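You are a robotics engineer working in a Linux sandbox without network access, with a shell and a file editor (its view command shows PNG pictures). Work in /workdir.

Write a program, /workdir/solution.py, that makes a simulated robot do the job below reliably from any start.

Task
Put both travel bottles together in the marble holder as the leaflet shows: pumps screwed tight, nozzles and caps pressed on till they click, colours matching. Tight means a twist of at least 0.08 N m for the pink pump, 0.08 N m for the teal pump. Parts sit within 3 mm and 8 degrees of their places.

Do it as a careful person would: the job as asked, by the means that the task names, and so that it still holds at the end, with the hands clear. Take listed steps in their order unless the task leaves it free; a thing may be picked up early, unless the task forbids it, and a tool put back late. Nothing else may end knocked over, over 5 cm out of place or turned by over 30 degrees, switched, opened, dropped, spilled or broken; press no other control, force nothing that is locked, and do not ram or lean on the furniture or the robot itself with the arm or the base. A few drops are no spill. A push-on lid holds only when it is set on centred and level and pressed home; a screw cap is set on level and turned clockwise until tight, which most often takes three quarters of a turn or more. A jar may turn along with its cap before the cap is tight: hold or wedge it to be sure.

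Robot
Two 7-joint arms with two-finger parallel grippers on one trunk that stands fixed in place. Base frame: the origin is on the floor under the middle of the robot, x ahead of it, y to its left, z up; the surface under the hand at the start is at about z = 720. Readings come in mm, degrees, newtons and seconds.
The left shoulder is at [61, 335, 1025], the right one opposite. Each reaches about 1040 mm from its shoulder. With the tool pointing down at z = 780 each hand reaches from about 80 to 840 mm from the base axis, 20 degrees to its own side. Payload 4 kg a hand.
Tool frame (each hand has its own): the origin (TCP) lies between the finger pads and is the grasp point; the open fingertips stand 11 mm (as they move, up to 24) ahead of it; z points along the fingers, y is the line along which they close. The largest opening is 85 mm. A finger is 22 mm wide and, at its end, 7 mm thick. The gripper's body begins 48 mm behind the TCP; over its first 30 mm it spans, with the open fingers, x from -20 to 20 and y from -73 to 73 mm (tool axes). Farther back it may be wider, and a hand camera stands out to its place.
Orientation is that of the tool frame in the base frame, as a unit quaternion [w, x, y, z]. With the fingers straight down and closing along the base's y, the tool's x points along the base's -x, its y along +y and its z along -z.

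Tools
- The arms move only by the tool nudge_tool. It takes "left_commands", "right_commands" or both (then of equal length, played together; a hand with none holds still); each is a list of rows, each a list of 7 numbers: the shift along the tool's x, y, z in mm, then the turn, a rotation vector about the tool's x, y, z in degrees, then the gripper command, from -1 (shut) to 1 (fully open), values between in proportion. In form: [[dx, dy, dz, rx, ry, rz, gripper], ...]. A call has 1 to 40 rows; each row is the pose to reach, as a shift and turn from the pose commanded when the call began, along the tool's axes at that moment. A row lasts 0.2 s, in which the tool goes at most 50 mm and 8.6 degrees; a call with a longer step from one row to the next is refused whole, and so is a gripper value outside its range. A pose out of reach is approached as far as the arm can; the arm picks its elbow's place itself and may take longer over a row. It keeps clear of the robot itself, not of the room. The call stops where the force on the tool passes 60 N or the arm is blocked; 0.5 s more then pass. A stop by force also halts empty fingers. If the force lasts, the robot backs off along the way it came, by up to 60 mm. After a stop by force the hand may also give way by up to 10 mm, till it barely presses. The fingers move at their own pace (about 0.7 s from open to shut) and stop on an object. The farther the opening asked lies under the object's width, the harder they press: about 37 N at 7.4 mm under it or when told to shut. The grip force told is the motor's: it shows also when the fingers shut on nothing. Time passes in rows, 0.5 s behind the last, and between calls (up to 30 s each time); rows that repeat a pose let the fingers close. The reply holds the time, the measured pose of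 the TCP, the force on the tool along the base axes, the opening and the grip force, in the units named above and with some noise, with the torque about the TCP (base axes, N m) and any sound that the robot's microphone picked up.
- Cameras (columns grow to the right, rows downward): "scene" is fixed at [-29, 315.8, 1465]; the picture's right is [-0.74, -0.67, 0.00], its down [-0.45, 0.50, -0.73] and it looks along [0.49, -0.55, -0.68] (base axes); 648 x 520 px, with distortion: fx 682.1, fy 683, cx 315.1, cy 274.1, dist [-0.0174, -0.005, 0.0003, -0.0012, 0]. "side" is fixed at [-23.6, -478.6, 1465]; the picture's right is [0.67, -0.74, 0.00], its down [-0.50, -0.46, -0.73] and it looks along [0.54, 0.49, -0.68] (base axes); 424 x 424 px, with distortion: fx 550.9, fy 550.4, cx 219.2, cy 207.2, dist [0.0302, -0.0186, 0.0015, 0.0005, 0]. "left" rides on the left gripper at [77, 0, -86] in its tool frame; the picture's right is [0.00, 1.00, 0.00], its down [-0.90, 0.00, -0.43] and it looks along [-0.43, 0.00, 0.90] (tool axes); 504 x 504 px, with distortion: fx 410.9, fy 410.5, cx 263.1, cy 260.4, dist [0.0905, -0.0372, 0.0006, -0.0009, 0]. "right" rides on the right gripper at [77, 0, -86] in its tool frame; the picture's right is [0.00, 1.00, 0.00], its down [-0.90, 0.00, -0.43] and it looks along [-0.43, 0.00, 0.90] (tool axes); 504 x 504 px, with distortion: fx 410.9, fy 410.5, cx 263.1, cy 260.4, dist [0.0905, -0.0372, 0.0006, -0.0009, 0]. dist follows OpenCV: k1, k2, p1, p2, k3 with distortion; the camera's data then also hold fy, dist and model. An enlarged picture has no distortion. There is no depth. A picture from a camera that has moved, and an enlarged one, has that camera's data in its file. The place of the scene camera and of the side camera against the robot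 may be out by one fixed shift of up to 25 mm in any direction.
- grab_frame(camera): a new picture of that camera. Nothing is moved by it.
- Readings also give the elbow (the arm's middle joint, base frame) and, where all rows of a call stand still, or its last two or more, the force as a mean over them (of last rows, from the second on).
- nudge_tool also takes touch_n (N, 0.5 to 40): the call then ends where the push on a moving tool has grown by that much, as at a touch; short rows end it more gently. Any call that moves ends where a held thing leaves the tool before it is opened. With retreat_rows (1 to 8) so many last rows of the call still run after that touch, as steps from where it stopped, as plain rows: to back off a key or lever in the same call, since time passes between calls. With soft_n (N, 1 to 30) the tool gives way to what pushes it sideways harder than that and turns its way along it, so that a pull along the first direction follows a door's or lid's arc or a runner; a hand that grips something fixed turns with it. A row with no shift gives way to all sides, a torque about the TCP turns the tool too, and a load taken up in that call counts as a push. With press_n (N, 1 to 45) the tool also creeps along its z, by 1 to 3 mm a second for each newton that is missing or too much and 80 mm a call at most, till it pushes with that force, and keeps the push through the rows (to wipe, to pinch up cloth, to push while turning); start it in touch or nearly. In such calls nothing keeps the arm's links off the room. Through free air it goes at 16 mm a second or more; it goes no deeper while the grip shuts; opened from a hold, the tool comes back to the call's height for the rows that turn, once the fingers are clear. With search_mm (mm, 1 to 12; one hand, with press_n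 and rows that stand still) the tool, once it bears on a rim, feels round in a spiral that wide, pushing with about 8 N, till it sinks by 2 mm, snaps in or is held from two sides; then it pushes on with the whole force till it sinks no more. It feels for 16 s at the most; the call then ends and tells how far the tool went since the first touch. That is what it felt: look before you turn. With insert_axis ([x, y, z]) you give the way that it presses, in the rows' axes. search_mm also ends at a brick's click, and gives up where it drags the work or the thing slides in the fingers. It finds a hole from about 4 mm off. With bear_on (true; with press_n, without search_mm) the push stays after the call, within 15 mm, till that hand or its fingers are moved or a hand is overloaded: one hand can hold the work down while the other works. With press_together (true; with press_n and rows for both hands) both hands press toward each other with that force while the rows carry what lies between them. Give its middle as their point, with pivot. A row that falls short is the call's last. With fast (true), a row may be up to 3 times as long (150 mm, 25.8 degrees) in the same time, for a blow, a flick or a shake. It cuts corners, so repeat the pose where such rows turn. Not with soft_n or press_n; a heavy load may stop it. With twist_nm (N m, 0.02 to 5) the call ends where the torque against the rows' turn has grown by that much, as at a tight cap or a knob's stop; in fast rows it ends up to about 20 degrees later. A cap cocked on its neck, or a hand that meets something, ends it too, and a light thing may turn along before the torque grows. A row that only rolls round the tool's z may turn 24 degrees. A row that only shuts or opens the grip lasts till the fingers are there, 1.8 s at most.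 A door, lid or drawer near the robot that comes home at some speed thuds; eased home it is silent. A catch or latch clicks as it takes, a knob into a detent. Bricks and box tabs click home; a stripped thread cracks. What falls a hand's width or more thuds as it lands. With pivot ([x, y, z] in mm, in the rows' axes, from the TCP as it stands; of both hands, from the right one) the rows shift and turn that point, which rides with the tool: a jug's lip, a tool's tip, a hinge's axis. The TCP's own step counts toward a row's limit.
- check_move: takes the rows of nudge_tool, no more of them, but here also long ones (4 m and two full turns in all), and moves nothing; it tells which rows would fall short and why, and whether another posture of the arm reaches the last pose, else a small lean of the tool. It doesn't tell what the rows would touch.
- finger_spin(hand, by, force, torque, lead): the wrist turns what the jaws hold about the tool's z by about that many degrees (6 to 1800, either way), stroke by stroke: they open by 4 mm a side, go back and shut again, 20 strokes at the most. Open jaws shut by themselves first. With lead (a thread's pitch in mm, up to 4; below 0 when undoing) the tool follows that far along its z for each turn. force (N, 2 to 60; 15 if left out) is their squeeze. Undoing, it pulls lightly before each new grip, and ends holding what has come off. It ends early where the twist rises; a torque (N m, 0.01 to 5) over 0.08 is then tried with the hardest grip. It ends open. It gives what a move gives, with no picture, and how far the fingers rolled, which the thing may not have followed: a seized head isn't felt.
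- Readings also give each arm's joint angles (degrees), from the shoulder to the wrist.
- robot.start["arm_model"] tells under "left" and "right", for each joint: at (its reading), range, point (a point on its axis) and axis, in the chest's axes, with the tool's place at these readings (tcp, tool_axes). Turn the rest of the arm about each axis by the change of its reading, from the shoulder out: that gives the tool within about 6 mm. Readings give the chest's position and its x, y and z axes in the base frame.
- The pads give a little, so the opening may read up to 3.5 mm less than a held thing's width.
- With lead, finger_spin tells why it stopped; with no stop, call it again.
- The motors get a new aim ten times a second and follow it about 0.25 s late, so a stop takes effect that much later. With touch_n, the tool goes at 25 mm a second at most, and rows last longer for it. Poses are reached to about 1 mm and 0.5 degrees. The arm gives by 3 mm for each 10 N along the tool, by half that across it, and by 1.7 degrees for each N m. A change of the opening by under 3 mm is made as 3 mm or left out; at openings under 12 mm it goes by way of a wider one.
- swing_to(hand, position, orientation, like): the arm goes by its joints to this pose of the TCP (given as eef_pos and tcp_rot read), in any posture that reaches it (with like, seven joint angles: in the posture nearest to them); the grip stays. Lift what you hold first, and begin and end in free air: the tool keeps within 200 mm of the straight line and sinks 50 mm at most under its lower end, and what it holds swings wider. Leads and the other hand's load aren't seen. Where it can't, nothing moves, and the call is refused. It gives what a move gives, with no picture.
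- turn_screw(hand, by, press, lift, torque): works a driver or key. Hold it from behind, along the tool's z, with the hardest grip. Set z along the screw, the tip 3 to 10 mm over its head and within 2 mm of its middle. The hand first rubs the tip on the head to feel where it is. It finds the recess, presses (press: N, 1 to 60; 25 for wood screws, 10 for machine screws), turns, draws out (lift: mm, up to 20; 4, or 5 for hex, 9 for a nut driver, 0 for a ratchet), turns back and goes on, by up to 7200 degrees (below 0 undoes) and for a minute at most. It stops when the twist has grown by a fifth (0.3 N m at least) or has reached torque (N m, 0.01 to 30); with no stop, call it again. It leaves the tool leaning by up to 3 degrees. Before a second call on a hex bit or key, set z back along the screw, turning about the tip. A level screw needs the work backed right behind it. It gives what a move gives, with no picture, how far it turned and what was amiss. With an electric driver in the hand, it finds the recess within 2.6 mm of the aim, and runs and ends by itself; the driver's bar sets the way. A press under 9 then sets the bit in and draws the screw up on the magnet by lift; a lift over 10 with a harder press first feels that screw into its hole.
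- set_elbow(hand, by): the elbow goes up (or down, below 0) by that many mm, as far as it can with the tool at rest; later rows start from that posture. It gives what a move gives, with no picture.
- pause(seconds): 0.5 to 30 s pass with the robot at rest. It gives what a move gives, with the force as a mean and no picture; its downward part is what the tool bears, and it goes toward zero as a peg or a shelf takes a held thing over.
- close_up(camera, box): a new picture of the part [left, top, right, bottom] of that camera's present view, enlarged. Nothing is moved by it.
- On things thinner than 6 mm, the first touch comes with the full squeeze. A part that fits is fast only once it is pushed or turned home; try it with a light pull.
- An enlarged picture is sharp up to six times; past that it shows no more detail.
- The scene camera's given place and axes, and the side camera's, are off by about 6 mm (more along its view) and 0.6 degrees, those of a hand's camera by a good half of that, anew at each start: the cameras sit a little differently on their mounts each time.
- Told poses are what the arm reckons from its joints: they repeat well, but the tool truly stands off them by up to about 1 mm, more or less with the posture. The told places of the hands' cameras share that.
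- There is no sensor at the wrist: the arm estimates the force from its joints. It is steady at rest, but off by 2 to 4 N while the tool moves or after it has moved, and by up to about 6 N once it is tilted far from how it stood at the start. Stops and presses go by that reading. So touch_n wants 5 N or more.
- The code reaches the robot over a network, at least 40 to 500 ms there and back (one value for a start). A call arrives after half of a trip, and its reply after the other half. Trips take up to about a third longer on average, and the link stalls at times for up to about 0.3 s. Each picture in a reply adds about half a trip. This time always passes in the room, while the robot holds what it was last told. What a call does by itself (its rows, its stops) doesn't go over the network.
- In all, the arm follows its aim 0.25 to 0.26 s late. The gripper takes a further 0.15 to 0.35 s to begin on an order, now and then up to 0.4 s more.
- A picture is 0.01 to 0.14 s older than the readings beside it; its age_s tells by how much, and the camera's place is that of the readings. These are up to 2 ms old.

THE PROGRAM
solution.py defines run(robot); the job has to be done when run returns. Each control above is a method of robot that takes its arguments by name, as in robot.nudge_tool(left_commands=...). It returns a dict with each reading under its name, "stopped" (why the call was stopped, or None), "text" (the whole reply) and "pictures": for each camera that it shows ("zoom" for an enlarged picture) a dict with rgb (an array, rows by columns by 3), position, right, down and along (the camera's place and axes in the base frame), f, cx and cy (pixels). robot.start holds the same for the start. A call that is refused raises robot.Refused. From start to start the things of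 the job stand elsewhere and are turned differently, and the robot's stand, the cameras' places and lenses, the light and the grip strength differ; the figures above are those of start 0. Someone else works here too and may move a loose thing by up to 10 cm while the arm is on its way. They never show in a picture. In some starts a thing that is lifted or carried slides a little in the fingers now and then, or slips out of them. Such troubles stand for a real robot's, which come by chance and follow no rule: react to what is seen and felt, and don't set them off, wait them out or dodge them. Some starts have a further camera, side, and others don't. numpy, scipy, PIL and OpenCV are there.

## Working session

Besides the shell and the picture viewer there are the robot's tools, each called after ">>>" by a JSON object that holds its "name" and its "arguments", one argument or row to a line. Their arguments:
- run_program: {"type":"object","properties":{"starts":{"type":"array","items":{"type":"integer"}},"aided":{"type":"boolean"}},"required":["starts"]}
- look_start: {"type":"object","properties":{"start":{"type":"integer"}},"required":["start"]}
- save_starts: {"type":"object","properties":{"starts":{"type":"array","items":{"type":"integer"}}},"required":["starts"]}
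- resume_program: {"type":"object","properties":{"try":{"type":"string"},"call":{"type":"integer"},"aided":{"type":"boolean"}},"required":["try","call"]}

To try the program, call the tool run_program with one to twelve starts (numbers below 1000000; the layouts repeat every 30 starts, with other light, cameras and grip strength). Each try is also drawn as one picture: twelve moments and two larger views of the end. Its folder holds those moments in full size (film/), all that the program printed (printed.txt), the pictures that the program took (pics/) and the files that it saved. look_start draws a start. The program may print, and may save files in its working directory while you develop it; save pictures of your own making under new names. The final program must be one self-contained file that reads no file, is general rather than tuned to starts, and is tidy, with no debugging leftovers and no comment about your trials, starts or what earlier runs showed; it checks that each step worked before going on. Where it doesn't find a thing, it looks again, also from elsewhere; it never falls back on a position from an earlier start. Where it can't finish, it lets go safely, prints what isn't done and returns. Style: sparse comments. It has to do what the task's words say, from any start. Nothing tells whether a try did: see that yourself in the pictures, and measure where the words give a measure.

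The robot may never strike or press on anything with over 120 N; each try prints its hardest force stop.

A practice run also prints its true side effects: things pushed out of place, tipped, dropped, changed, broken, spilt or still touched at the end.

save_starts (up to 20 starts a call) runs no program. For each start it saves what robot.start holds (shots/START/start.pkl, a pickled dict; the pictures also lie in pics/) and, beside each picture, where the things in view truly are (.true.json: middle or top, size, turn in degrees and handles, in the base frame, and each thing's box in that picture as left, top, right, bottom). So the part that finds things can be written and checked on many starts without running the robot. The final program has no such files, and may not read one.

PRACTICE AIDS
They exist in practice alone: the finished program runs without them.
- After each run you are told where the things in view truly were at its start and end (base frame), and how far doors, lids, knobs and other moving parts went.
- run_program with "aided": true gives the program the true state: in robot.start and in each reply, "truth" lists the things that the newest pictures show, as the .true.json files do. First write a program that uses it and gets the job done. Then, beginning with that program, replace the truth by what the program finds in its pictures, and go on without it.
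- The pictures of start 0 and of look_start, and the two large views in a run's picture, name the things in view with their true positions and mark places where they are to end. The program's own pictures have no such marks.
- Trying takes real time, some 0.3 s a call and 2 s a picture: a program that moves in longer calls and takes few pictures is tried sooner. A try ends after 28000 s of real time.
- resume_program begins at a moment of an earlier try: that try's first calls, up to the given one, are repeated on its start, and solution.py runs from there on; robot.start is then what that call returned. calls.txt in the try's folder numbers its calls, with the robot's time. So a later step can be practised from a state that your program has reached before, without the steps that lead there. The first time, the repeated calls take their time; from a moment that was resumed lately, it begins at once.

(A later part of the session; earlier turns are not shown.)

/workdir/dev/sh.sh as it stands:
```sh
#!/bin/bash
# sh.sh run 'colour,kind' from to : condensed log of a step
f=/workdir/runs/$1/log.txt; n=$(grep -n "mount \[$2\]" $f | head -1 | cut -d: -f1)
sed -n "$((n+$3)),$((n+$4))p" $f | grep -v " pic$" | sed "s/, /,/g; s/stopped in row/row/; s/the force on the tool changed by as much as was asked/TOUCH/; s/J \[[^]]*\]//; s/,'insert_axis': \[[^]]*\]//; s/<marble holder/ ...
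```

>>> {"name": "run_program", "arguments": {
  "starts": [12,13,14,16,17,18,21,23,25,26,27,28]
}}

```text
start 12: the program ran to its end; ended at 867 s after 376 calls; force stops 0; side effects: none; picture: runs/027_start12/film.png
truly, at the start (base frame, mm): marble bottle holder middle [518.0, -32.0, 734.0], turned -84.0 degrees; pink travel bottle middle [418.0, 21.0, 755.0], turned 139.0 degrees; teal travel bottle middle [403.0, -90.0, 755.0], turned 122.0 degrees; pink pump middle [598.0, -82.0, 734.0], turned -177.0 degrees; pink nozzle middle [475.0, 119.0, 727.0], turned 174.0 degrees; pink bottle cap middle [421.0, -227.0, 733.0], turned 113.0 degrees; teal pump middle [625.0, 31.0, 734.0], turned -100.0 degrees; teal nozzle middle [531.0, 84.0, 727.0], turned 35.0 degrees; teal bottle cap middle [426.0, 79.0, 733.0], turned 91.0 degrees; pump rest middle [518.0, -190.0, 749.0], turned -90.0 degrees; opal globe middle [506.0, -347.0, 741.0], turned 180.0 degrees; opal globe middle [433.0, -347.0, 741.0], turned 180.0 degrees; opal globe middle [579.0, -347.0, 741.0], turned 180.0 degrees; led module middle [348.0, -400.0, 735.0], turned 180.0 degrees; led module middle [348.0, -447.0, 735.0], turned 180.0 degrees; vanity mirror middle [508.0, -515.0, 738.0], turned -90.0 degrees
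truly, at the end (base frame, mm): marble bottle holder middle [515.0, -32.0, 734.0], turned -87.0 degrees; pink travel bottle middle [513.0, 9.0, 762.0], turned 92.0 degrees; teal travel bottle middle [517.0, -71.0, 762.0], turned 93.0 degrees; pink pump middle [513.0, 9.0, 777.0], turned 116.0 degrees; pink nozzle middle [513.0, 9.0, 817.0], turned 170.0 degrees; pink bottle cap middle [513.0, 9.0, 816.0], turned 113.0 degrees; teal pump middle [517.0, -71.0, 777.0], turned -58.0 degrees; teal nozzle middle [517.0, -71.0, 817.0], turned -101.0 degrees; teal bottle cap middle [517.0, -71.0, 816.0], turned 94.0 degrees; led module middle [348.0, -494.0, 735.0], turned 180.0 degrees; led module middle [348.0, -447.0, 735.0], turned 180.0 degrees; led module middle [348.0, -541.0, 735.0], turned 180.0 degrees; led module middle [348.0, -400.0, 735.0], turned 180.0 degrees; led module middle [348.0, -588.0, 735.0], turned 180.0 degrees; opal globe middle [433.0, -347.0, 741.0], turned 180.0 degrees; vanity mirror middle [508.0, -515.0, 738.0], turned -90.0 degrees
Both bottles are put together.

start 13: the program ran to its end; ended at 887 s after 347 calls; force stops 0; side effects: none; picture: runs/027_start13/film.png
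truly, at the start (base frame, mm): marble bottle holder middle [489.0, -65.0, 734.0], turned 109.0 degrees; pink travel bottle middle [374.0, -60.0, 755.0], turned 41.0 degrees; teal travel bottle middle [587.0, -25.0, 755.0], turned -49.0 degrees; pink pump middle [581.0, -146.0, 734.0], turned 85.0 degrees; pink nozzle middle [492.0, -310.0, 727.0], turned 44.0 degrees; pink bottle cap middle [307.0, -200.0, 733.0], turned 22.0 degrees; teal pump middle [627.0, -227.0, 734.0], turned -108.0 degrees; teal nozzle middle [282.0, -33.0, 727.0], turned -160.0 degrees; teal bottle cap middle [445.0, -176.0, 733.0], turned -82.0 degrees; opal globe middle [506.0, -397.0, 741.0], turned 180.0 degrees; opal globe middle [579.0, -397.0, 741.0], turned 180.0 degrees; opal globe middle [433.0, -397.0, 741.0], turned 180.0 degrees; vanity mirror middle [508.0, -565.0, 738.0], turned -90.0 degrees; led module middle [348.0, -450.0, 735.0], turned 180.0 degrees; leaflet middle [766.0, -565.0, 853.0], turned -90.0 degrees; pump rest middle [518.0, -240.0, 749.0], turned -90.0 degrees
truly, at the end (base frame, mm): marble bottle holder middle [488.0, -64.0, 734.0], turned 108.0 degrees; pink travel bottle middle [501.0, -102.0, 762.0], turned 17.0 degrees; teal travel bottle middle [477.0, -26.0, 762.0], turned -72.0 degrees; pink pump middle [501.0, -102.0, 777.0], turned 17.0 degrees; pink nozzle middle [501.0, -102.0, 816.0], turned 47.0 degrees; pink bottle cap middle [501.0, -102.0, 816.0], turned 23.0 degrees; teal pump middle [477.0, -26.0, 777.0], turned 99.0 degrees; teal nozzle middle [477.0, -26.0, 816.0], turned -165.0 degrees; teal bottle cap middle [477.0, -26.0, 816.0], turned -77.0 degrees; led module middle [348.0, -497.0, 735.0], turned 180.0 degrees; led module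 middle [348.0, -450.0, 735.0], turned 180.0 degrees; led module middle [348.0, -544.0, 735.0], turned 180.0 degrees; led module middle [348.0, -591.0, 735.0], turned 180.0 degrees; opal globe middle [433.0, -397.0, 741.0], turned 180.0 degrees; led module middle [348.0, -638.0, 735.0], turned 180.0 degrees; opal globe middle [506.0, -397.0, 741.0], turned 180.0 degrees
Both bottles are put together.

start 14: the program ran to its end; ended at 929 s after 387 calls; force stops 0; side effects: none; picture: runs/027_start14/film.png
truly, at the start (base frame, mm): marble bottle holder middle [434.0, 53.0, 734.0], turned 109.0 degrees; pink travel bottle middle [528.0, 114.0, 755.0], turned 22.0 degrees; teal travel bottle middle [315.0, 3.0, 755.0], turned -66.0 degrees; pink pump middle [632.0, -64.0, 734.0], turned -78.0 degrees; pink nozzle middle [575.0, 54.0, 727.0], turned 46.0 degrees; pink bottle cap middle [612.0, 2.0, 733.0], turned -26.0 degrees; teal pump middle [601.0, 148.0, 734.0], turned -148.0 degrees; teal nozzle middle [350.0, -145.0, 727.0], turned 38.0 degrees; teal bottle cap middle [444.0, -84.0, 733.0], turned 88.0 degrees; pump rest middle [518.0, -140.0, 749.0], turned -90.0 degrees; opal globe middle [506.0, -297.0, 741.0], turned 180.0 degrees; opal globe middle [433.0, -297.0, 741.0], turned 180.0 degrees; opal globe middle [579.0, -297.0, 741.0], turned 180.0 degrees; led module middle [348.0, -350.0, 735.0], turned 180.0 degrees; led module middle [348.0, -397.0, 735.0], turned 180.0 degrees; vanity mirror middle [508.0, -465.0, 738.0], turned -90.0 degrees
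truly, at the end (base frame, mm): marble bottle holder middle [434.0, 53.0, 734.0], turned 108.0 degrees; pink travel bottle middle [446.0, 15.0, 763.0], turned 18.0 degrees; teal travel bottle middle [421.0, 91.0, 763.0], turned -73.0 degrees; pink pump middle [446.0, 15.0, 777.0], turned 18.0 degrees; pink nozzle middle [446.0, 15.0, 816.0], turned 64.0 degrees; pink bottle cap middle [446.0, 15.0, 816.0], turned -24.0 degrees; teal pump middle [421.0, 91.0, 777.0], turned -118.0 degrees; teal nozzle middle [421.0, 91.0, 816.0], turned 44.0 degrees; teal bottle cap middle [421.0, 91.0, 816.0], turned -102.0 degrees; led module middle [348.0, -491.0, 735.0], turned 180.0 degrees; led module middle [348.0, -444.0, 735.0], turned 180.0 degrees; led module middle [348.0, -538.0, 735.0], turned 180.0 degrees; led module middle [348.0, -397.0, 735.0], turned 180.0 degrees; led module middle [348.0, -350.0, 735.0], turned 180.0 degrees; vanity mirror middle [508.0, -465.0, 738.0], turned -90.0 degrees; opal globe middle [433.0, -297.0, 741.0], turned 180.0 degrees
Both bottles are put together.

start 16: the program ran to its end; ended at 980 s after 408 calls; force stops 0; side effects: none; picture: runs/027_start16/film.png
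truly, at the start (base frame, mm): marble bottle holder middle [401.0, 135.0, 734.0], turned -166.0 degrees; pink travel bottle middle [530.0, 259.0, 755.0], turned -10.0 degrees; teal travel bottle middle [497.0, -102.0, 755.0], turned 164.0 degrees; pink pump middle [574.0, 166.0, 734.0], turned 172.0 degrees; pink nozzle middle [397.0, -54.0, 727.0], turned -134.0 degrees; pink bottle cap middle [335.0, 239.0, 733.0], turned 61.0 degrees; teal pump middle [516.0, 56.0, 734.0], turned -101.0 degrees; teal nozzle middle [595.0, 16.0, 727.0], turned 59.0 degrees; teal bottle cap middle [363.0, -135.0, 733.0], turned -173.0 degrees; opal globe middle [506.0, -197.0, 741.0], turned 180.0 degrees; opal globe middle [433.0, -197.0, 741.0], turned 180.0 degrees; opal globe middle [579.0, -197.0, 741.0], turned 180.0 degrees; pump rest middle [518.0, -40.0, 749.0], turned -90.0 degrees; led module middle [348.0, -250.0, 735.0], turned 180.0 degrees; vanity mirror middle [508.0, -365.0, 738.0], turned -90.0 degrees; led module middle [348.0, -297.0, 735.0], turned 180.0 degrees
truly, at the end (base frame, mm): marble bottle holder middle [400.0, 138.0, 734.0], turned -168.0 degrees; pink travel bottle middle [440.0, 146.0, 762.0], turned 12.0 degrees; teal travel bottle middle [362.0, 130.0, 762.0], turned -168.0 degrees; pink pump middle [440.0, 146.0, 777.0], turned 116.0 degrees; pink nozzle middle [440.0, 146.0, 816.0], turned -130.0 degrees; pink bottle cap middle [440.0, 146.0, 816.0], turned 59.0 degrees; teal pump middle [362.0, 130.0, 777.0], turned 44.0 degrees; teal nozzle middle [362.0, 130.0, 816.0], turned 57.0 degrees; teal bottle cap middle [362.0, 130.0, 816.0], turned 70.0 degrees; led module middle [348.0, -438.0, 735.0], turned 180.0 degrees; led module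 middle [348.0, -391.0, 735.0], turned 180.0 degrees; led module middle [348.0, -344.0, 735.0], turned 180.0 degrees; led module middle [348.0, -297.0, 735.0], turned 180.0 degrees; led module middle [348.0, -250.0, 735.0], turned 180.0 degrees; vanity mirror middle [508.0, -365.0, 738.0], turned -90.0 degrees
Retrying: the teal cap slipped out of the fingers
Both bottles are put together.

start 17: the program ran to its end; ended at 1021 s after 385 calls; force stops 0; side effects: none; picture: runs/027_start17/film.png
truly, at the start (base frame, mm): marble bottle holder middle [497.0, -2.0, 734.0], turned -83.0 degrees; pink travel bottle middle [391.0, 61.0, 755.0], turned -162.0 degrees; teal travel bottle middle [387.0, -73.0, 755.0], turned -104.0 degrees; pink pump middle [415.0, 174.0, 734.0], turned -35.0 degrees; pink nozzle middle [605.0, -6.0, 727.0], turned -106.0 degrees; pink bottle cap middle [580.0, 91.0, 733.0], turned -81.0 degrees; teal pump middle [650.0, 79.0, 734.0], turned 102.0 degrees; teal nozzle middle [599.0, -50.0, 727.0], turned 116.0 degrees; teal bottle cap middle [309.0, -47.0, 733.0], turned 37.0 degrees; opal globe middle [506.0, -297.0, 741.0], turned -180.0 degrees; opal globe middle [433.0, -297.0, 741.0], turned -180.0 degrees; opal globe middle [579.0, -297.0, 741.0], turned -180.0 degrees; pump rest middle [518.0, -140.0, 749.0], turned -90.0 degrees; led module middle [348.0, -350.0, 735.0], turned -180.0 degrees; led module middle [348.0, -397.0, 735.0], turned -180.0 degrees; vanity mirror middle [508.0, -465.0, 738.0], turned -90.0 degrees
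truly, at the end (base frame, mm): marble bottle holder middle [497.0, -2.0, 734.0], turned -87.0 degrees; pink travel bottle middle [496.0, 37.0, 762.0], turned -177.0 degrees; teal travel bottle middle [499.0, -42.0, 762.0], turned -87.0 degrees; pink pump middle [496.0, 37.0, 777.0], turned -26.0 degrees; pink nozzle middle [496.0, 37.0, 816.0], turned -103.0 degrees; pink bottle cap middle [496.0, 37.0, 816.0], turned -81.0 degrees; teal pump middle [499.0, -42.0, 777.0], turned 17.0 degrees; teal nozzle middle [499.0, -42.0, 816.0], turned 122.0 degrees; teal bottle cap middle [499.0, -42.0, 816.0], turned 38.0 degrees; led module middle [348.0, -491.0, 735.0], turned -180.0 degrees; led module middle [348.0, -444.0, 735.0], turned -180.0 degrees; led module middle [348.0, -538.0, 735.0], turned -180.0 degrees; led module middle [348.0, -397.0, 735.0], turned -180.0 degrees; led module middle [348.0, -350.0, 735.0], turned -180.0 degrees; vanity mirror middle [508.0, -465.0, 738.0], turned -90.0 degrees; opal globe middle [433.0, -297.0, 741.0], turned -180.0 degrees
Both bottles are put together.

start 18: the program ran to its end; ended at 1020 s after 448 calls; force stops 0; side effects: none; picture: runs/027_start18/film.png
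truly, at the start (base frame, mm): marble bottle holder middle [488.0, -17.0, 734.0], turned -96.0 degrees; pink travel bottle middle [251.0, 81.0, 755.0], turned -176.0 degrees; teal travel bottle middle [527.0, 133.0, 755.0], turned -119.0 degrees; pink pump middle [272.0, -23.0, 734.0], turned 172.0 degrees; pink nozzle middle [415.0, 35.0, 727.0], turned 73.0 degrees; pink bottle cap middle [357.0, -49.0, 733.0], turned -95.0 degrees; teal pump middle [225.0, -142.0, 734.0], turned -172.0 degrees; teal nozzle middle [238.0, -202.0, 727.0], turned 56.0 degrees; teal bottle cap middle [373.0, -228.0, 733.0], turned -145.0 degrees; pump rest middle [468.0, -140.0, 749.0], turned -90.0 degrees; opal globe middle [529.0, -297.0, 741.0], turned 180.0 degrees; opal globe middle [456.0, -297.0, 741.0], turned 180.0 degrees; opal globe middle [383.0, -297.0, 741.0], turned 180.0 degrees; leaflet middle [717.0, -22.0, 853.0], turned -91.0 degrees; led module middle [298.0, -350.0, 735.0], turned 180.0 degrees; vanity mirror middle [458.0, -465.0, 738.0], turned -90.0 degrees
truly, at the end (base frame, mm): marble bottle holder middle [490.0, -17.0, 734.0], turned -97.0 degrees; pink travel bottle middle [495.0, 22.0, 763.0], turned 172.0 degrees; teal travel bottle middle [485.0, -57.0, 762.0], turned -97.0 degrees; pink pump middle [495.0, 22.0, 777.0], turned 22.0 degrees; pink nozzle middle [495.0, 22.0, 816.0], turned 98.0 degrees; pink bottle cap middle [495.0, 22.0, 816.0], turned -72.0 degrees; teal pump middle [485.0, -57.0, 777.0], turned -98.0 degrees; teal nozzle middle [485.0, -57.0, 816.0], turned -136.0 degrees; teal bottle cap middle [485.0, -57.0, 816.0], turned -138.0 degrees; led module middle [298.0, -491.0, 735.0], turned 180.0 degrees; led module middle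 [298.0, -444.0, 735.0], turned 180.0 degrees; led module middle [298.0, -538.0, 735.0], turned 180.0 degrees; led module middle [298.0, -397.0, 735.0], turned 180.0 degrees; led module middle [298.0, -350.0, 735.0], turned 180.0 degrees; vanity mirror middle [458.0, -465.0, 738.0], turned -90.0 degrees; opal globe middle [383.0, -297.0, 741.0], turned 180.0 degrees
Retrying: the teal bottle slipped out of the fingers
Retrying: the hand met something at the teal pump
Both bottles are put together.

start 21: the program ran to its end; ended at 1182 s after 570 calls; force stops 0; side effects: none; picture: runs/027_start21/film.png
truly, at the start (base frame, mm): marble bottle holder middle [515.0, -19.0, 734.0], turned -48.0 degrees; pink travel bottle middle [395.0, 4.0, 755.0], turned 46.0 degrees; teal travel bottle middle [248.0, -105.0, 755.0], turned -65.0 degrees; pink pump middle [234.0, 86.0, 734.0], turned -107.0 degrees; pink nozzle middle [292.0, 80.0, 727.0], turned -48.0 degrees; pink bottle cap middle [321.0, -15.0, 733.0], turned 149.0 degrees; teal pump middle [429.0, 110.0, 734.0], turned 20.0 degrees; teal nozzle middle [503.0, -190.0, 727.0], turned -58.0 degrees; teal bottle cap middle [334.0, -87.0, 733.0], turned -20.0 degrees; pump rest middle [468.0, -140.0, 749.0], turned -90.0 degrees; opal globe middle [529.0, -297.0, 741.0], turned 180.0 degrees; opal globe middle [456.0, -297.0, 741.0], turned 180.0 degrees; opal globe middle [383.0, -297.0, 741.0], turned 180.0 degrees; led module middle [298.0, -350.0, 735.0], turned 180.0 degrees; vanity mirror middle [458.0, -465.0, 738.0], turned -90.0 degrees; leaflet middle [741.0, -13.0, 853.0], turned -89.0 degrees
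truly, at the end (base frame, mm): marble bottle holder middle [520.0, -17.0, 734.0], turned -53.0 degrees; pink travel bottle middle [496.0, 15.0, 762.0], turned 37.0 degrees; teal travel bottle middle [470.0, -90.0, 737.0], turned -94.0 degrees; pink pump middle [496.0, 15.0, 777.0], turned -113.0 degrees; pink nozzle middle [496.0, 15.0, 816.0], turned -55.0 degrees; pink bottle cap middle [496.0, 15.0, 816.0], turned 154.0 degrees; teal pump middle [456.0, -89.0, 737.0], turned -94.0 degrees; teal nozzle middle [417.0, -86.0, 737.0], turned -94.0 degrees; teal bottle cap middle [410.0, -40.0, 733.0], turned 43.0 degrees; led module middle [298.0, -491.0, 735.0], turned 180.0 degrees; led module middle [298.0, -444.0, 735.0], turned 180.0 degrees; led module middle [298.0, -538.0, 735.0], turned 180.0 degrees; led module middle [298.0, -397.0, 735.0], turned 180.0 degrees; led module middle [298.0, -350.0, 735.0], turned 180.0 degrees; vanity mirror middle [458.0, -465.0, 738.0], turned -90.0 degrees; opal globe middle [383.0, -297.0, 741.0], turned 180.0 degrees
Retrying: the teal cap can't be set on as it is held
Retrying: the holder is not in sight
Retrying: the teal cap would not go into its place
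Retrying: the teal cap would not go into its place
Retrying: the teal cap would not go into its place
Retrying: the holder is not in sight
Retrying: the teal cap would not go into its place
Not done: teal cap

start 23: the program ran to its end; ended at 1066 s after 495 calls; force stops 0; side effects: none; picture: runs/027_start23/film.png
truly, at the start (base frame, mm): marble bottle holder middle [466.0, 5.0, 734.0], turned -64.0 degrees; pink travel bottle middle [562.0, 185.0, 755.0], turned 60.0 degrees; teal travel bottle middle [365.0, -28.0, 755.0], turned -113.0 degrees; pink pump middle [644.0, 95.0, 733.0], turned 93.0 degrees; pink nozzle middle [339.0, -224.0, 727.0], turned 14.0 degrees; pink bottle cap middle [599.0, 23.0, 733.0], turned -25.0 degrees; teal pump middle [472.0, 136.0, 734.0], turned 88.0 degrees; teal nozzle middle [606.0, -134.0, 727.0], turned -43.0 degrees; teal bottle cap middle [340.0, 180.0, 733.0], turned -60.0 degrees; pump rest middle [518.0, -140.0, 749.0], turned -90.0 degrees; opal globe middle [506.0, -297.0, 741.0], turned 180.0 degrees; opal globe middle [433.0, -297.0, 741.0], turned 180.0 degrees; opal globe middle [579.0, -297.0, 741.0], turned 180.0 degrees; led module middle [348.0, -350.0, 735.0], turned 180.0 degrees; led module middle [348.0, -397.0, 735.0], turned 180.0 degrees; vanity mirror middle [508.0, -465.0, 738.0], turned -90.0 degrees
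truly, at the end (base frame, mm): marble bottle holder middle [463.0, 4.0, 734.0], turned -67.0 degrees; pink travel bottle middle [448.0, 41.0, 763.0], turned 23.0 degrees; teal travel bottle middle [479.0, -32.0, 762.0], turned -157.0 degrees; pink pump middle [448.0, 41.0, 777.0], turned -47.0 degrees; pink nozzle middle [448.0, 41.0, 816.0], turned 9.0 degrees; pink bottle cap middle [448.0, 41.0, 816.0], turned 115.0 degrees; teal pump middle [479.0, -32.0, 777.0], turned 21.0 degrees; teal nozzle middle [479.0, -32.0, 816.0], turned -49.0 degrees; teal bottle cap middle [479.0, -32.0, 816.0], turned -83.0 degrees; led module middle [348.0, -491.0, 735.0], turned 180.0 degrees; led module middle [348.0, -444.0, 735.0], turned 180.0 degrees; led module middle [348.0, -538.0, 735.0], turned 180.0 degrees; led module middle [348.0, -397.0, 735.0], turned 180.0 degrees; led module middle [348.0, -350.0, 735.0], turned 180.0 degrees; vanity mirror middle [508.0, -465.0, 738.0], turned -90.0 degrees; opal globe middle [433.0, -297.0, 741.0], turned 180.0 degrees
Retrying: the pink cap would not go into its place
Both bottles are put together.

start 25: the program ran to its end; ended at 896 s after 373 calls; force stops 0; side effects: none; picture: runs/027_start25/film.png
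truly, at the start (base frame, mm): marble bottle holder middle [453.0, 45.0, 734.0], turned -176.0 degrees; pink travel bottle middle [390.0, 140.0, 755.0], turned 54.0 degrees; teal travel bottle middle [621.0, -64.0, 755.0], turned 60.0 degrees; pink pump middle [340.0, -151.0, 734.0], turned 145.0 degrees; pink nozzle middle [524.0, -31.0, 727.0], turned -146.0 degrees; pink bottle cap middle [308.0, 243.0, 733.0], turned -179.0 degrees; teal pump middle [376.0, -35.0, 734.0], turned 7.0 degrees; teal nozzle middle [375.0, -90.0, 727.0], turned -3.0 degrees; teal bottle cap middle [593.0, 140.0, 733.0], turned -8.0 degrees; opal globe middle [506.0, -247.0, 741.0], turned 180.0 degrees; opal globe middle [433.0, -247.0, 741.0], turned 180.0 degrees; opal globe middle [579.0, -247.0, 741.0], turned 180.0 degrees; pump rest middle [518.0, -90.0, 749.0], turned -90.0 degrees; led module middle [348.0, -300.0, 735.0], turned 180.0 degrees; led module middle [348.0, -347.0, 735.0], turned 180.0 degrees; vanity mirror middle [508.0, -415.0, 738.0], turned -90.0 degrees
truly, at the end (base frame, mm): marble bottle holder middle [453.0, 45.0, 734.0], turned -176.0 degrees; pink travel bottle middle [494.0, 48.0, 762.0], turned 93.0 degrees; teal travel bottle middle [414.0, 42.0, 762.0], turned 93.0 degrees; pink pump middle [494.0, 48.0, 777.0], turned -41.0 degrees; pink nozzle middle [494.0, 48.0, 816.0], turned -139.0 degrees; pink bottle cap middle [494.0, 48.0, 816.0], turned -175.0 degrees; teal pump middle [414.0, 42.0, 777.0], turned 61.0 degrees; teal nozzle middle [414.0, 42.0, 816.0], turned -2.0 degrees; teal bottle cap middle [414.0, 42.0, 816.0], turned -6.0 degrees; led module middle [348.0, -488.0, 735.0], turned 180.0 degrees; led module middle [348.0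, -441.0, 735.0], turned 180.0 degrees; led module middle [348.0, -394.0, 735.0], turned 180.0 degrees; led module middle [348.0, -347.0, 735.0], turned 180.0 degrees; led module middle [348.0, -300.0, 735.0], turned 180.0 degrees; vanity mirror middle [508.0, -415.0, 738.0], turned -90.0 degrees; opal globe middle [433.0, -247.0, 741.0], turned 180.0 degrees
Both bottles are put together.

start 26: the program ran to its end; ended at 890 s after 388 calls; force stops 0; side effects: none; picture: runs/027_start26/film.png
truly, at the start (base frame, mm): marble bottle holder middle [590.0, 115.0, 734.0], turned -136.0 degrees; pink travel bottle middle [404.0, 155.0, 755.0], turned 49.0 degrees; teal travel bottle middle [470.0, 109.0, 755.0], turned 65.0 degrees; pink pump middle [341.0, 157.0, 734.0], turned -32.0 degrees; pink nozzle middle [375.0, -155.0, 727.0], turned 149.0 degrees; pink bottle cap middle [387.0, -45.0, 733.0], turned 168.0 degrees; teal pump middle [676.0, -94.0, 734.0], turned -91.0 degrees; teal nozzle middle [450.0, 222.0, 727.0], turned -180.0 degrees; teal bottle cap middle [702.0, 137.0, 733.0], turned -89.0 degrees; opal globe middle [483.0, -247.0, 741.0], turned 180.0 degrees; opal globe middle [556.0, -247.0, 741.0], turned 180.0 degrees; pump rest middle [568.0, -90.0, 749.0], turned -90.0 degrees; opal globe middle [629.0, -247.0, 741.0], turned 180.0 degrees; led module middle [398.0, -300.0, 735.0], turned 180.0 degrees; led module middle [398.0, -347.0, 735.0], turned 180.0 degrees; led module middle [398.0, -394.0, 735.0], turned 180.0 degrees
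truly, at the end (base frame, mm): marble bottle holder middle [591.0, 115.0, 734.0], turned -136.0 degrees; pink travel bottle middle [619.0, 143.0, 762.0], turned 44.0 degrees; teal travel bottle middle [561.0, 87.0, 763.0], turned 43.0 degrees; pink pump middle [619.0, 143.0, 777.0], turned 33.0 degrees; pink nozzle middle [619.0, 143.0, 816.0], turned -16.0 degrees; pink bottle cap middle [619.0, 143.0, 816.0], turned 168.0 degrees; teal pump middle [561.0, 87.0, 777.0], turned -7.0 degrees; teal nozzle middle [561.0, 87.0, 816.0], turned -179.0 degrees; teal bottle cap middle [561.0, 87.0, 816.0], turned -91.0 degrees; led module middle [398.0, -488.0, 735.0], turned 180.0 degrees; led module middle [398.0, -441.0, 735.0], turned 180.0 degrees; led module middle [398.0, -394.0, 735.0], turned 180.0 degrees; led module middle [398.0, -347.0, 735.0], turned 180.0 degrees; led module middle [398.0, -300.0, 735.0], turned 180.0 degrees; vanity mirror middle [558.0, -415.0, 738.0], turned -90.0 degrees; opal globe middle [483.0, -247.0, 741.0], turned 180.0 degrees
Both bottles are put together.

start 27: the program ran to its end; ended at 852 s after 350 calls; force stops 0; side effects: none; picture: runs/027_start27/film.png
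truly, at the start (base frame, mm): marble bottle holder middle [496.0, -15.0, 734.0], turned -17.0 degrees; pink travel bottle middle [381.0, -90.0, 755.0], turned 97.0 degrees; teal travel bottle middle [512.0, 172.0, 755.0], turned -13.0 degrees; pink pump middle [403.0, 132.0, 734.0], turned -65.0 degrees; pink nozzle middle [262.0, -210.0, 727.0], turned -25.0 degrees; pink bottle cap middle [323.0, 29.0, 733.0], turned 156.0 degrees; teal pump middle [393.0, -217.0, 734.0], turned 117.0 degrees; teal nozzle middle [367.0, 186.0, 727.0], turned -154.0 degrees; teal bottle cap middle [291.0, 114.0, 733.0], turned 157.0 degrees; pump rest middle [468.0, -140.0, 749.0], turned -90.0 degrees; opal globe middle [529.0, -297.0, 741.0], turned 180.0 degrees; opal globe middle [456.0, -297.0, 741.0], turned 180.0 degrees; opal globe middle [383.0, -297.0, 741.0], turned 180.0 degrees; leaflet middle [729.0, 1.0, 853.0], turned -92.0 degrees; vanity mirror middle [458.0, -465.0, 738.0], turned -90.0 degrees; leaflet middle [717.0, -465.0, 853.0], turned -90.0 degrees
truly, at the end (base frame, mm): marble bottle holder middle [497.0, -15.0, 734.0], turned -17.0 degrees; pink travel bottle middle [459.0, -3.0, 762.0], turned 163.0 degrees; teal travel bottle middle [535.0, -26.0, 762.0], turned -17.0 degrees; pink pump middle [459.0, -3.0, 777.0], turned -32.0 degrees; pink nozzle middle [459.0, -3.0, 816.0], turned -24.0 degrees; pink bottle cap middle [459.0, -3.0, 816.0], turned 155.0 degrees; teal pump middle [535.0, -26.0, 777.0], turned 105.0 degrees; teal nozzle middle [535.0, -26.0, 816.0], turned -154.0 degrees; teal bottle cap middle [535.0, -26.0, 816.0], turned 153.0 degrees; led module middle [298.0, -491.0, 735.0], turned 180.0 degrees; led module middle [298.0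, -444.0, 735.0], turned 180.0 degrees; led module middle [298.0, -538.0, 735.0], turned 180.0 degrees; led module middle [298.0, -397.0, 735.0], turned 180.0 degrees; led module middle [298.0, -350.0, 735.0], turned 180.0 degrees; vanity mirror middle [458.0, -465.0, 738.0], turned -90.0 degrees; opal globe middle [383.0, -297.0, 741.0], turned 180.0 degrees
Both bottles are put together.

start 28: the program ran to its end; ended at 811 s after 348 calls; force stops 0; side effects: none; picture: runs/027_start28/film.png
truly, at the start (base frame, mm): marble bottle holder middle [369.0, -78.0, 734.0], turned -4.0 degrees; pink travel bottle middle [477.0, 112.0, 755.0], turned -13.0 degrees; teal travel bottle middle [265.0, 98.0, 755.0], turned 136.0 degrees; pink pump middle [436.0, 48.0, 734.0], turned -8.0 degrees; pink nozzle middle [467.0, -130.0, 727.0], turned 97.0 degrees; pink bottle cap middle [238.0, -21.0, 733.0], turned 65.0 degrees; teal pump middle [284.0, -138.0, 734.0], turned -43.0 degrees; teal nozzle middle [471.0, -256.0, 727.0], turned -28.0 degrees; teal bottle cap middle [556.0, 66.0, 733.0], turned -3.0 degrees; pump rest middle [468.0, -190.0, 749.0], turned -90.0 degrees; opal globe middle [529.0, -347.0, 741.0], turned 180.0 degrees; opal globe middle [456.0, -347.0, 741.0], turned 180.0 degrees; opal globe middle [383.0, -347.0, 741.0], turned 180.0 degrees; leaflet middle [712.0, -53.0, 853.0], turned -89.0 degrees; led module middle [298.0, -400.0, 735.0], turned 180.0 degrees; vanity mirror middle [458.0, -515.0, 738.0], turned -90.0 degrees
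truly, at the end (base frame, mm): marble bottle holder middle [370.0, -77.0, 734.0], turned -5.0 degrees; pink travel bottle middle [330.0, -73.0, 762.0], turned -6.0 degrees; teal travel bottle middle [410.0, -81.0, 762.0], turned 175.0 degrees; pink pump middle [330.0, -73.0, 777.0], turned -127.0 degrees; pink bottle cap middle [330.0, -73.0, 816.0], turned 61.0 degrees; teal pump middle [410.0, -81.0, 777.0], turned 127.0 degrees; teal nozzle middle [410.0, -81.0, 816.0], turned -34.0 degrees; teal bottle cap middle [410.0, -81.0, 816.0], turned -9.0 degrees; led module middle [298.0, -494.0, 735.0], turned 180.0 degrees; led module middle [298.0, -447.0, 735.0], turned 180.0 degrees; led module middle [298.0, -541.0, 735.0], turned 180.0 degrees; led module middle [298.0, -400.0, 735.0], turned 180.0 degrees; led module middle [298.0, -588.0, 735.0], turned 180.0 degrees; opal globe middle [383.0, -347.0, 741.0], turned 180.0 degrees; vanity mirror middle [458.0, -515.0, 738.0], turned -90.0 degrees; opal globe middle [456.0, -347.0, 741.0], turned 180.0 degrees
Both bottles are put together.
```

```bash
cd /workdir; python dev/sum.py '027*' | sed 's/027_start//; s/is720 s1..! //g'
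```

```text
12  | pbot:Pg.79wi | tbot:Pg.62wi | ppum:PdPg.70wt0.19t0.47i | tpum:Pg.77wt0.19t0.31i | pnoz:Pg.62wiA snap22i | tnoz:Pg.56hg.84w snap33i | pcap:Pg.55w snap33i | tcap:Pg.58w snap33i end 822s
13  | pbot:Pg.82wi | tbot:Pg.54wi | ppum:Pg.62wt0.47i | tpum:PdPg.70wt0.45i | pnoz:Pg.89wiA snap33i | tnoz:Pg.69w snap22i | pcap:Pg.55w snap33i | tcap:Pg.68w snap22i end 811s
14  | pbot:Pg.81wi | tbot:Pg.60wi | ppum:PdPg.66wt0.36i | tpum:Pg.62wt0.35t0.30i | pnoz:P?Pg.76wiA snap45i | tnoz:Pg.97w snap33i | pcap:Pg.61w snap22i | tcap:Pg.72hg.65w snap33i end 847s
16  | pbot:Pg.80wi | tbot:Pg.76wi | ppum:Pg.76wt0.68i | tpum:PdPg.57wt0.39i | pnoz:Pg.65wiA snap33i | tnoz:Pg.59w snap33i | pcap:Pg.67w snap22i | tcap:P<thud>[the teal cap slipped out of the fingers]? | tcap:PdPdPg.67w snap22i end 896s
17  | pbot:Pg.41.69wi | tbot:Pg.60wi | ppum:Pg.75wis360 s360 s154! t0.03!t0.32t0.55i | tpum:Pg.68wt0.33t0.36i | pnoz:Pg.86wiA snap33i | tnoz:Pg.83wiA snap45i | pcap:P?Pg.65w snap22i | tcap:Pg.55w snap22i end 898s
18  | pbot:Pg.71wi | tbot:P[the teal bottle slipped out of the fingers]? | tbot:Pg.68wi | ppum:PdPg.69wt0.53i | tpum:PdP[the hand met something at the teal pump] | tpum:Pg.69hg.74wt0.21t0.36i | pnoz:Pg.87wiA snap22i | tnoz:P?Pg.77hg.85w snap33i | pcap:Pg.71w snap22i | tcap:Pg.69w snap33i end 935s
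21  | pbot:Pg.82wi | tbot:Pg.63wi | ppum:Pg.63wis360 s360 s165! t0.32t0.50i | tpum:Pg.68wis360 s360 s155! t0.24t0.53i | pnoz:Pg.86w snap22i | tnoz:P?Pg.71w snap33i | pcap:Pg.58w snap22i | tcap:Pg.44.44.68wwwwwww[the teal cap can't be set on as it is held]d | tcap:Pg.72h[the holder is not in sight]d | tcap:Pg.56hg.72hg.57[the teal cap would not go into its place]d | tcap:Pg.64hg.72hg.59[the teal cap would not go into its place]d | tcap:Pg.66hg.74hg.58[the teal cap would not go into its place]d | tcap:Pg.68h[the holder is not in sight]d | tcap:Pg.70hg.59hg.72[the teal cap would not go into its place]d end 1175s
23  | pbot:Pg.64wi | tbot:Pg.63wi | ppum:PdPg.56wt0.52i | tpum:Pg.75wt0.65i | pnoz:Pg.81w snap33i | tnoz:Pg.78w snap33i | pcap:Pg.42.42.65wwwwwwwg.64wwwwwwwg.66wwwwwwwg.64wwwwwwwg.63wwwwwww[the pink cap would not go into its place]d | pcap:Pg.65hg.72w snap33i | tcap:Pg.74w snap33i end 1104s
25  | pbot:Pg.63wi | tbot:Pg.54wi | ppum:PdPg.62wt0.31t0.26i | tpum:PdPg.70wis360 s360 s161! t0.27t0.39i | pnoz:Pg.79w snap22i | tnoz:Pg.89w snap33i | pcap:Pg.70w snap33i | tcap:Pg.55w snap22i end 820s
26  | pbot:Pg.71wi | tbot:Pg.53wi | ppum:PdP?PdPg.63wt0.36i | tpum:Pg.57wt0.46i | pnoz:Pg.65hg.89w snap33i | tnoz:Pg.90w snap33i | pcap:Pg.71w snap33i | tcap:Pg.80w snap33i end 817s
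27  | pbot:Pg.81wi | tbot:Pg.65wi | ppum:Pg.70wt0.42i | tpum:P?Pg.67wt0.18t0.40i | pnoz:Pg.57w snap33i | tnoz:Pg.68ww snap33i | pcap:Pg.68w snap33i | tcap:Pg.70w snap22i end 781s
28  | pbot:Pg.82wi | tbot:Pg.69wi | ppum:Pg.75wt0.46i | tpum:PPdPg.46.46.72wt0.46i | pnoz:Pg.85w snap22i | tnoz:Pg.87www snap33i | pcap:Pg.48w snap22i | tcap:Pg.63w snap22i end 773s
```

```bash
cd /workdir; dev/sh.sh 027_start21 teal,cap 0 150 180 | head -90
```

```text
mount [teal,cap]
 pick <teal cap [333.5,-87.6,733.2] y-6 l0.0> G(110,left,P([333.5,-87.6,752.1],204,0),41) 
   -> True <teal cap [333.7,-87.2,733.2] y-5 l0.0> | agree tcap:.99
  . #327  l {'touch_n': 8} 741.1 [333.2,-86.8,787.1] F [0.0,-1.3,0.2] Mz -0.03 w 40.9  
   -> True <teal cap [333.3,-87.4,733.2] y-6 l0.0> | agree tcap:1.00
  . #330  l {'touch_n': 8} 745.0 [332.8,-86.8,751.6] F [0.7,-0.4,-0.4] Mz 0.03 w 40.9  
  -> True Grip([0.0,0.0,19.0],0.0)
 set_on left
  check_grip left V
   ->  Grip([5.1,0.1,12.9],-12.3) | agree tcap:.44 tcap:.44 tcap:.68
   -> True <H [519.5,-17.2,747.2] y-52 l0.0>[<teal bottle [544.4,-48.9,757.0] y36 l0.0>]
  work_in left P([537.2,-51.8,829.5],202,12)
   . #337  l {'touch_n': 7} 757.4 [537.9,-52.4,838.8] F [0.0,-1.1,-0.2] Mz -0.07 w 26.4  {'stopped': 'row 10 (left hand): TOUCH; the commanded pose now l'}
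   -> False 
  work_in left P([535.6,-52.4,829.5],202,12)
   . #340  l {'touch_n': 7} 761.4 [535.8,-53.0,837.5] F [0.4,-1.0,2.3] Mz 0.06 w 26.4  {'stopped': 'row 6 (left hand): TOUCH; the commanded pose now li'}
   -> False 
  work_in left P([538.7,-51.1,829.5],202,12)
   . #343  l {'touch_n': 7} 765.3 [538.4,-51.9,837.6] F [1.2,-0.7,-0.7] Mz -0.02 w 26.4  {'stopped': 'row 5 (left hand): TOUCH; the commanded pose now li'}
   -> False 
  work_in left P([536.9,-53.5,829.5],202,12)
   . #346  l {'touch_n': 7} 769.1 [536.8,-52.3,839.8] F [-0.5,0.7,-0.4] Mz -0.05 w 26.4  {'stopped': 'row 4 (left hand): TOUCH; the commanded pose now li'}
   -> False 
  work_in left P([537.4,-50.1,829.5],202,12)
   . #349  l {'touch_n': 7} 772.8 [537.5,-49.7,841.8] F [0.8,-0.7,0.4] Mz -0.12 w 26.4  {'stopped': 'row 4 (left hand): TOUCH; the commanded pose now li'}
   -> False 
  work_in left P([538.5,-52.8,829.5],202,12)
   . #352  l {'touch_n': 7} 777.0 [538.3,-52.8,837.5] F [0.3,0.1,0.3] Mz -0.04 w 26.4  {'stopped': 'row 7 (left hand): TOUCH; the commanded pose now li'}
   -> False 
  work_in left P([535.8,-50.7,829.5],202,12)
   . #355  l {'touch_n': 7} 781.2 [536.0,-51.7,837.4] F [0.6,1.0,1.8] Mz -0.03 w 26.4  {'stopped': 'row 6 (left hand): TOUCH; the commanded pose now li'}
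   -> False 
  !! the teal cap can't be set on as it is held
recover
 put_down left False
  . #360  l {'touch_n': 6} 791.3 [405.4,-46.4,754.0] F [0.5,-0.8,1.8] Mz 0.1 w 26.4  {'stopped': 'row 12 (left hand): TOUCH; the commanded pose now l'}
mount [teal,cap]
 pick <teal cap [409.4,-39.7,733.2] y-120 l0.0> G(121,left,P([409.4,-39.7,752.1],-105,0),41) 
   -> True <teal cap [408.9,-42.3,733.2] y-119 l0.0> | agree tcap:1.00 wres:.11
  . #368  l {'touch_n': 8} 806.1 [409.2,-42.3,786.5] F [1.4,-1.6,0.7] Mz -0.07 w 40.9  
   -> True <teal cap [409.1,-42.3,733.2] y-119 l0.0> | agree tcap:1.00
  . #371  l {'touch_n': 8} 809.9 [409.1,-41.9,751.9] F [0.8,-1.3,0.1] Mz 0.08 w 40.9  
  -> True Grip([-0.5,0.0,18.6],0.0)
 set_on left
  check_grip left V
   ->  Grip([-0.5,-0.1,19.3],-0.0) | agree tcap:.72
   -> False <H [519.5,-17.2,747.2] y-52 l0.0>[<teal bottle [544.4,-48.9,757.0] y36 l0.0>]
  find_holder left teal
   update [V,V,V,V] 4
    -> [] 
    -> False <H [519.5,-17.2,747.2] y-52 l0.0>[<teal bottle [544.4,-48.9,757.0] y36 l0.0>]
   !! the holder is not in sight
recover
 put_down left False
  . #387  l {'touch_n': 6} 842.2 [410.4,-40.6,752.0] F [2.1,-0.7,2.7] Mz 0.0 w 26.7  
mount [teal,cap]
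 pick <teal cap [411.0,-40.5,733.2] y30 l0.0> G(121,left,P([411.0,-40.5,752.1],30,0),41) 
   -> True <teal cap [409.5,-40.5,733.2] y28 l0.0> | agree tcap:1.00
  . #395  l {'touch_n': 8} 856.3 [410.2,-40.1,786.8] F [0.4,-0.8,1.0] Mz -0.06 w 41.2  
   -> True <teal cap [409.4,-40.0,733.2] y28 l0.0> | agree tcap:1.00
  . #398  l {'touch_n': 8} 860.2 [409.3,-39.7,751.5] F [1.5,-0.7,0.7] Mz -0.08 w 41.2  
  -> True Grip([0.0,-0.0,18.5],0.0)
 set_on left
  check_grip left V
   ->  Grip([0.0,-0.0,19.5],-0.0) | agree tcap:.56
   -> False <H [519.5,-17.2,747.2] y-52 l0.0>[<teal bottle [544.4,-48.9,757.0] y36 l0.0>]
  find_holder left teal
```

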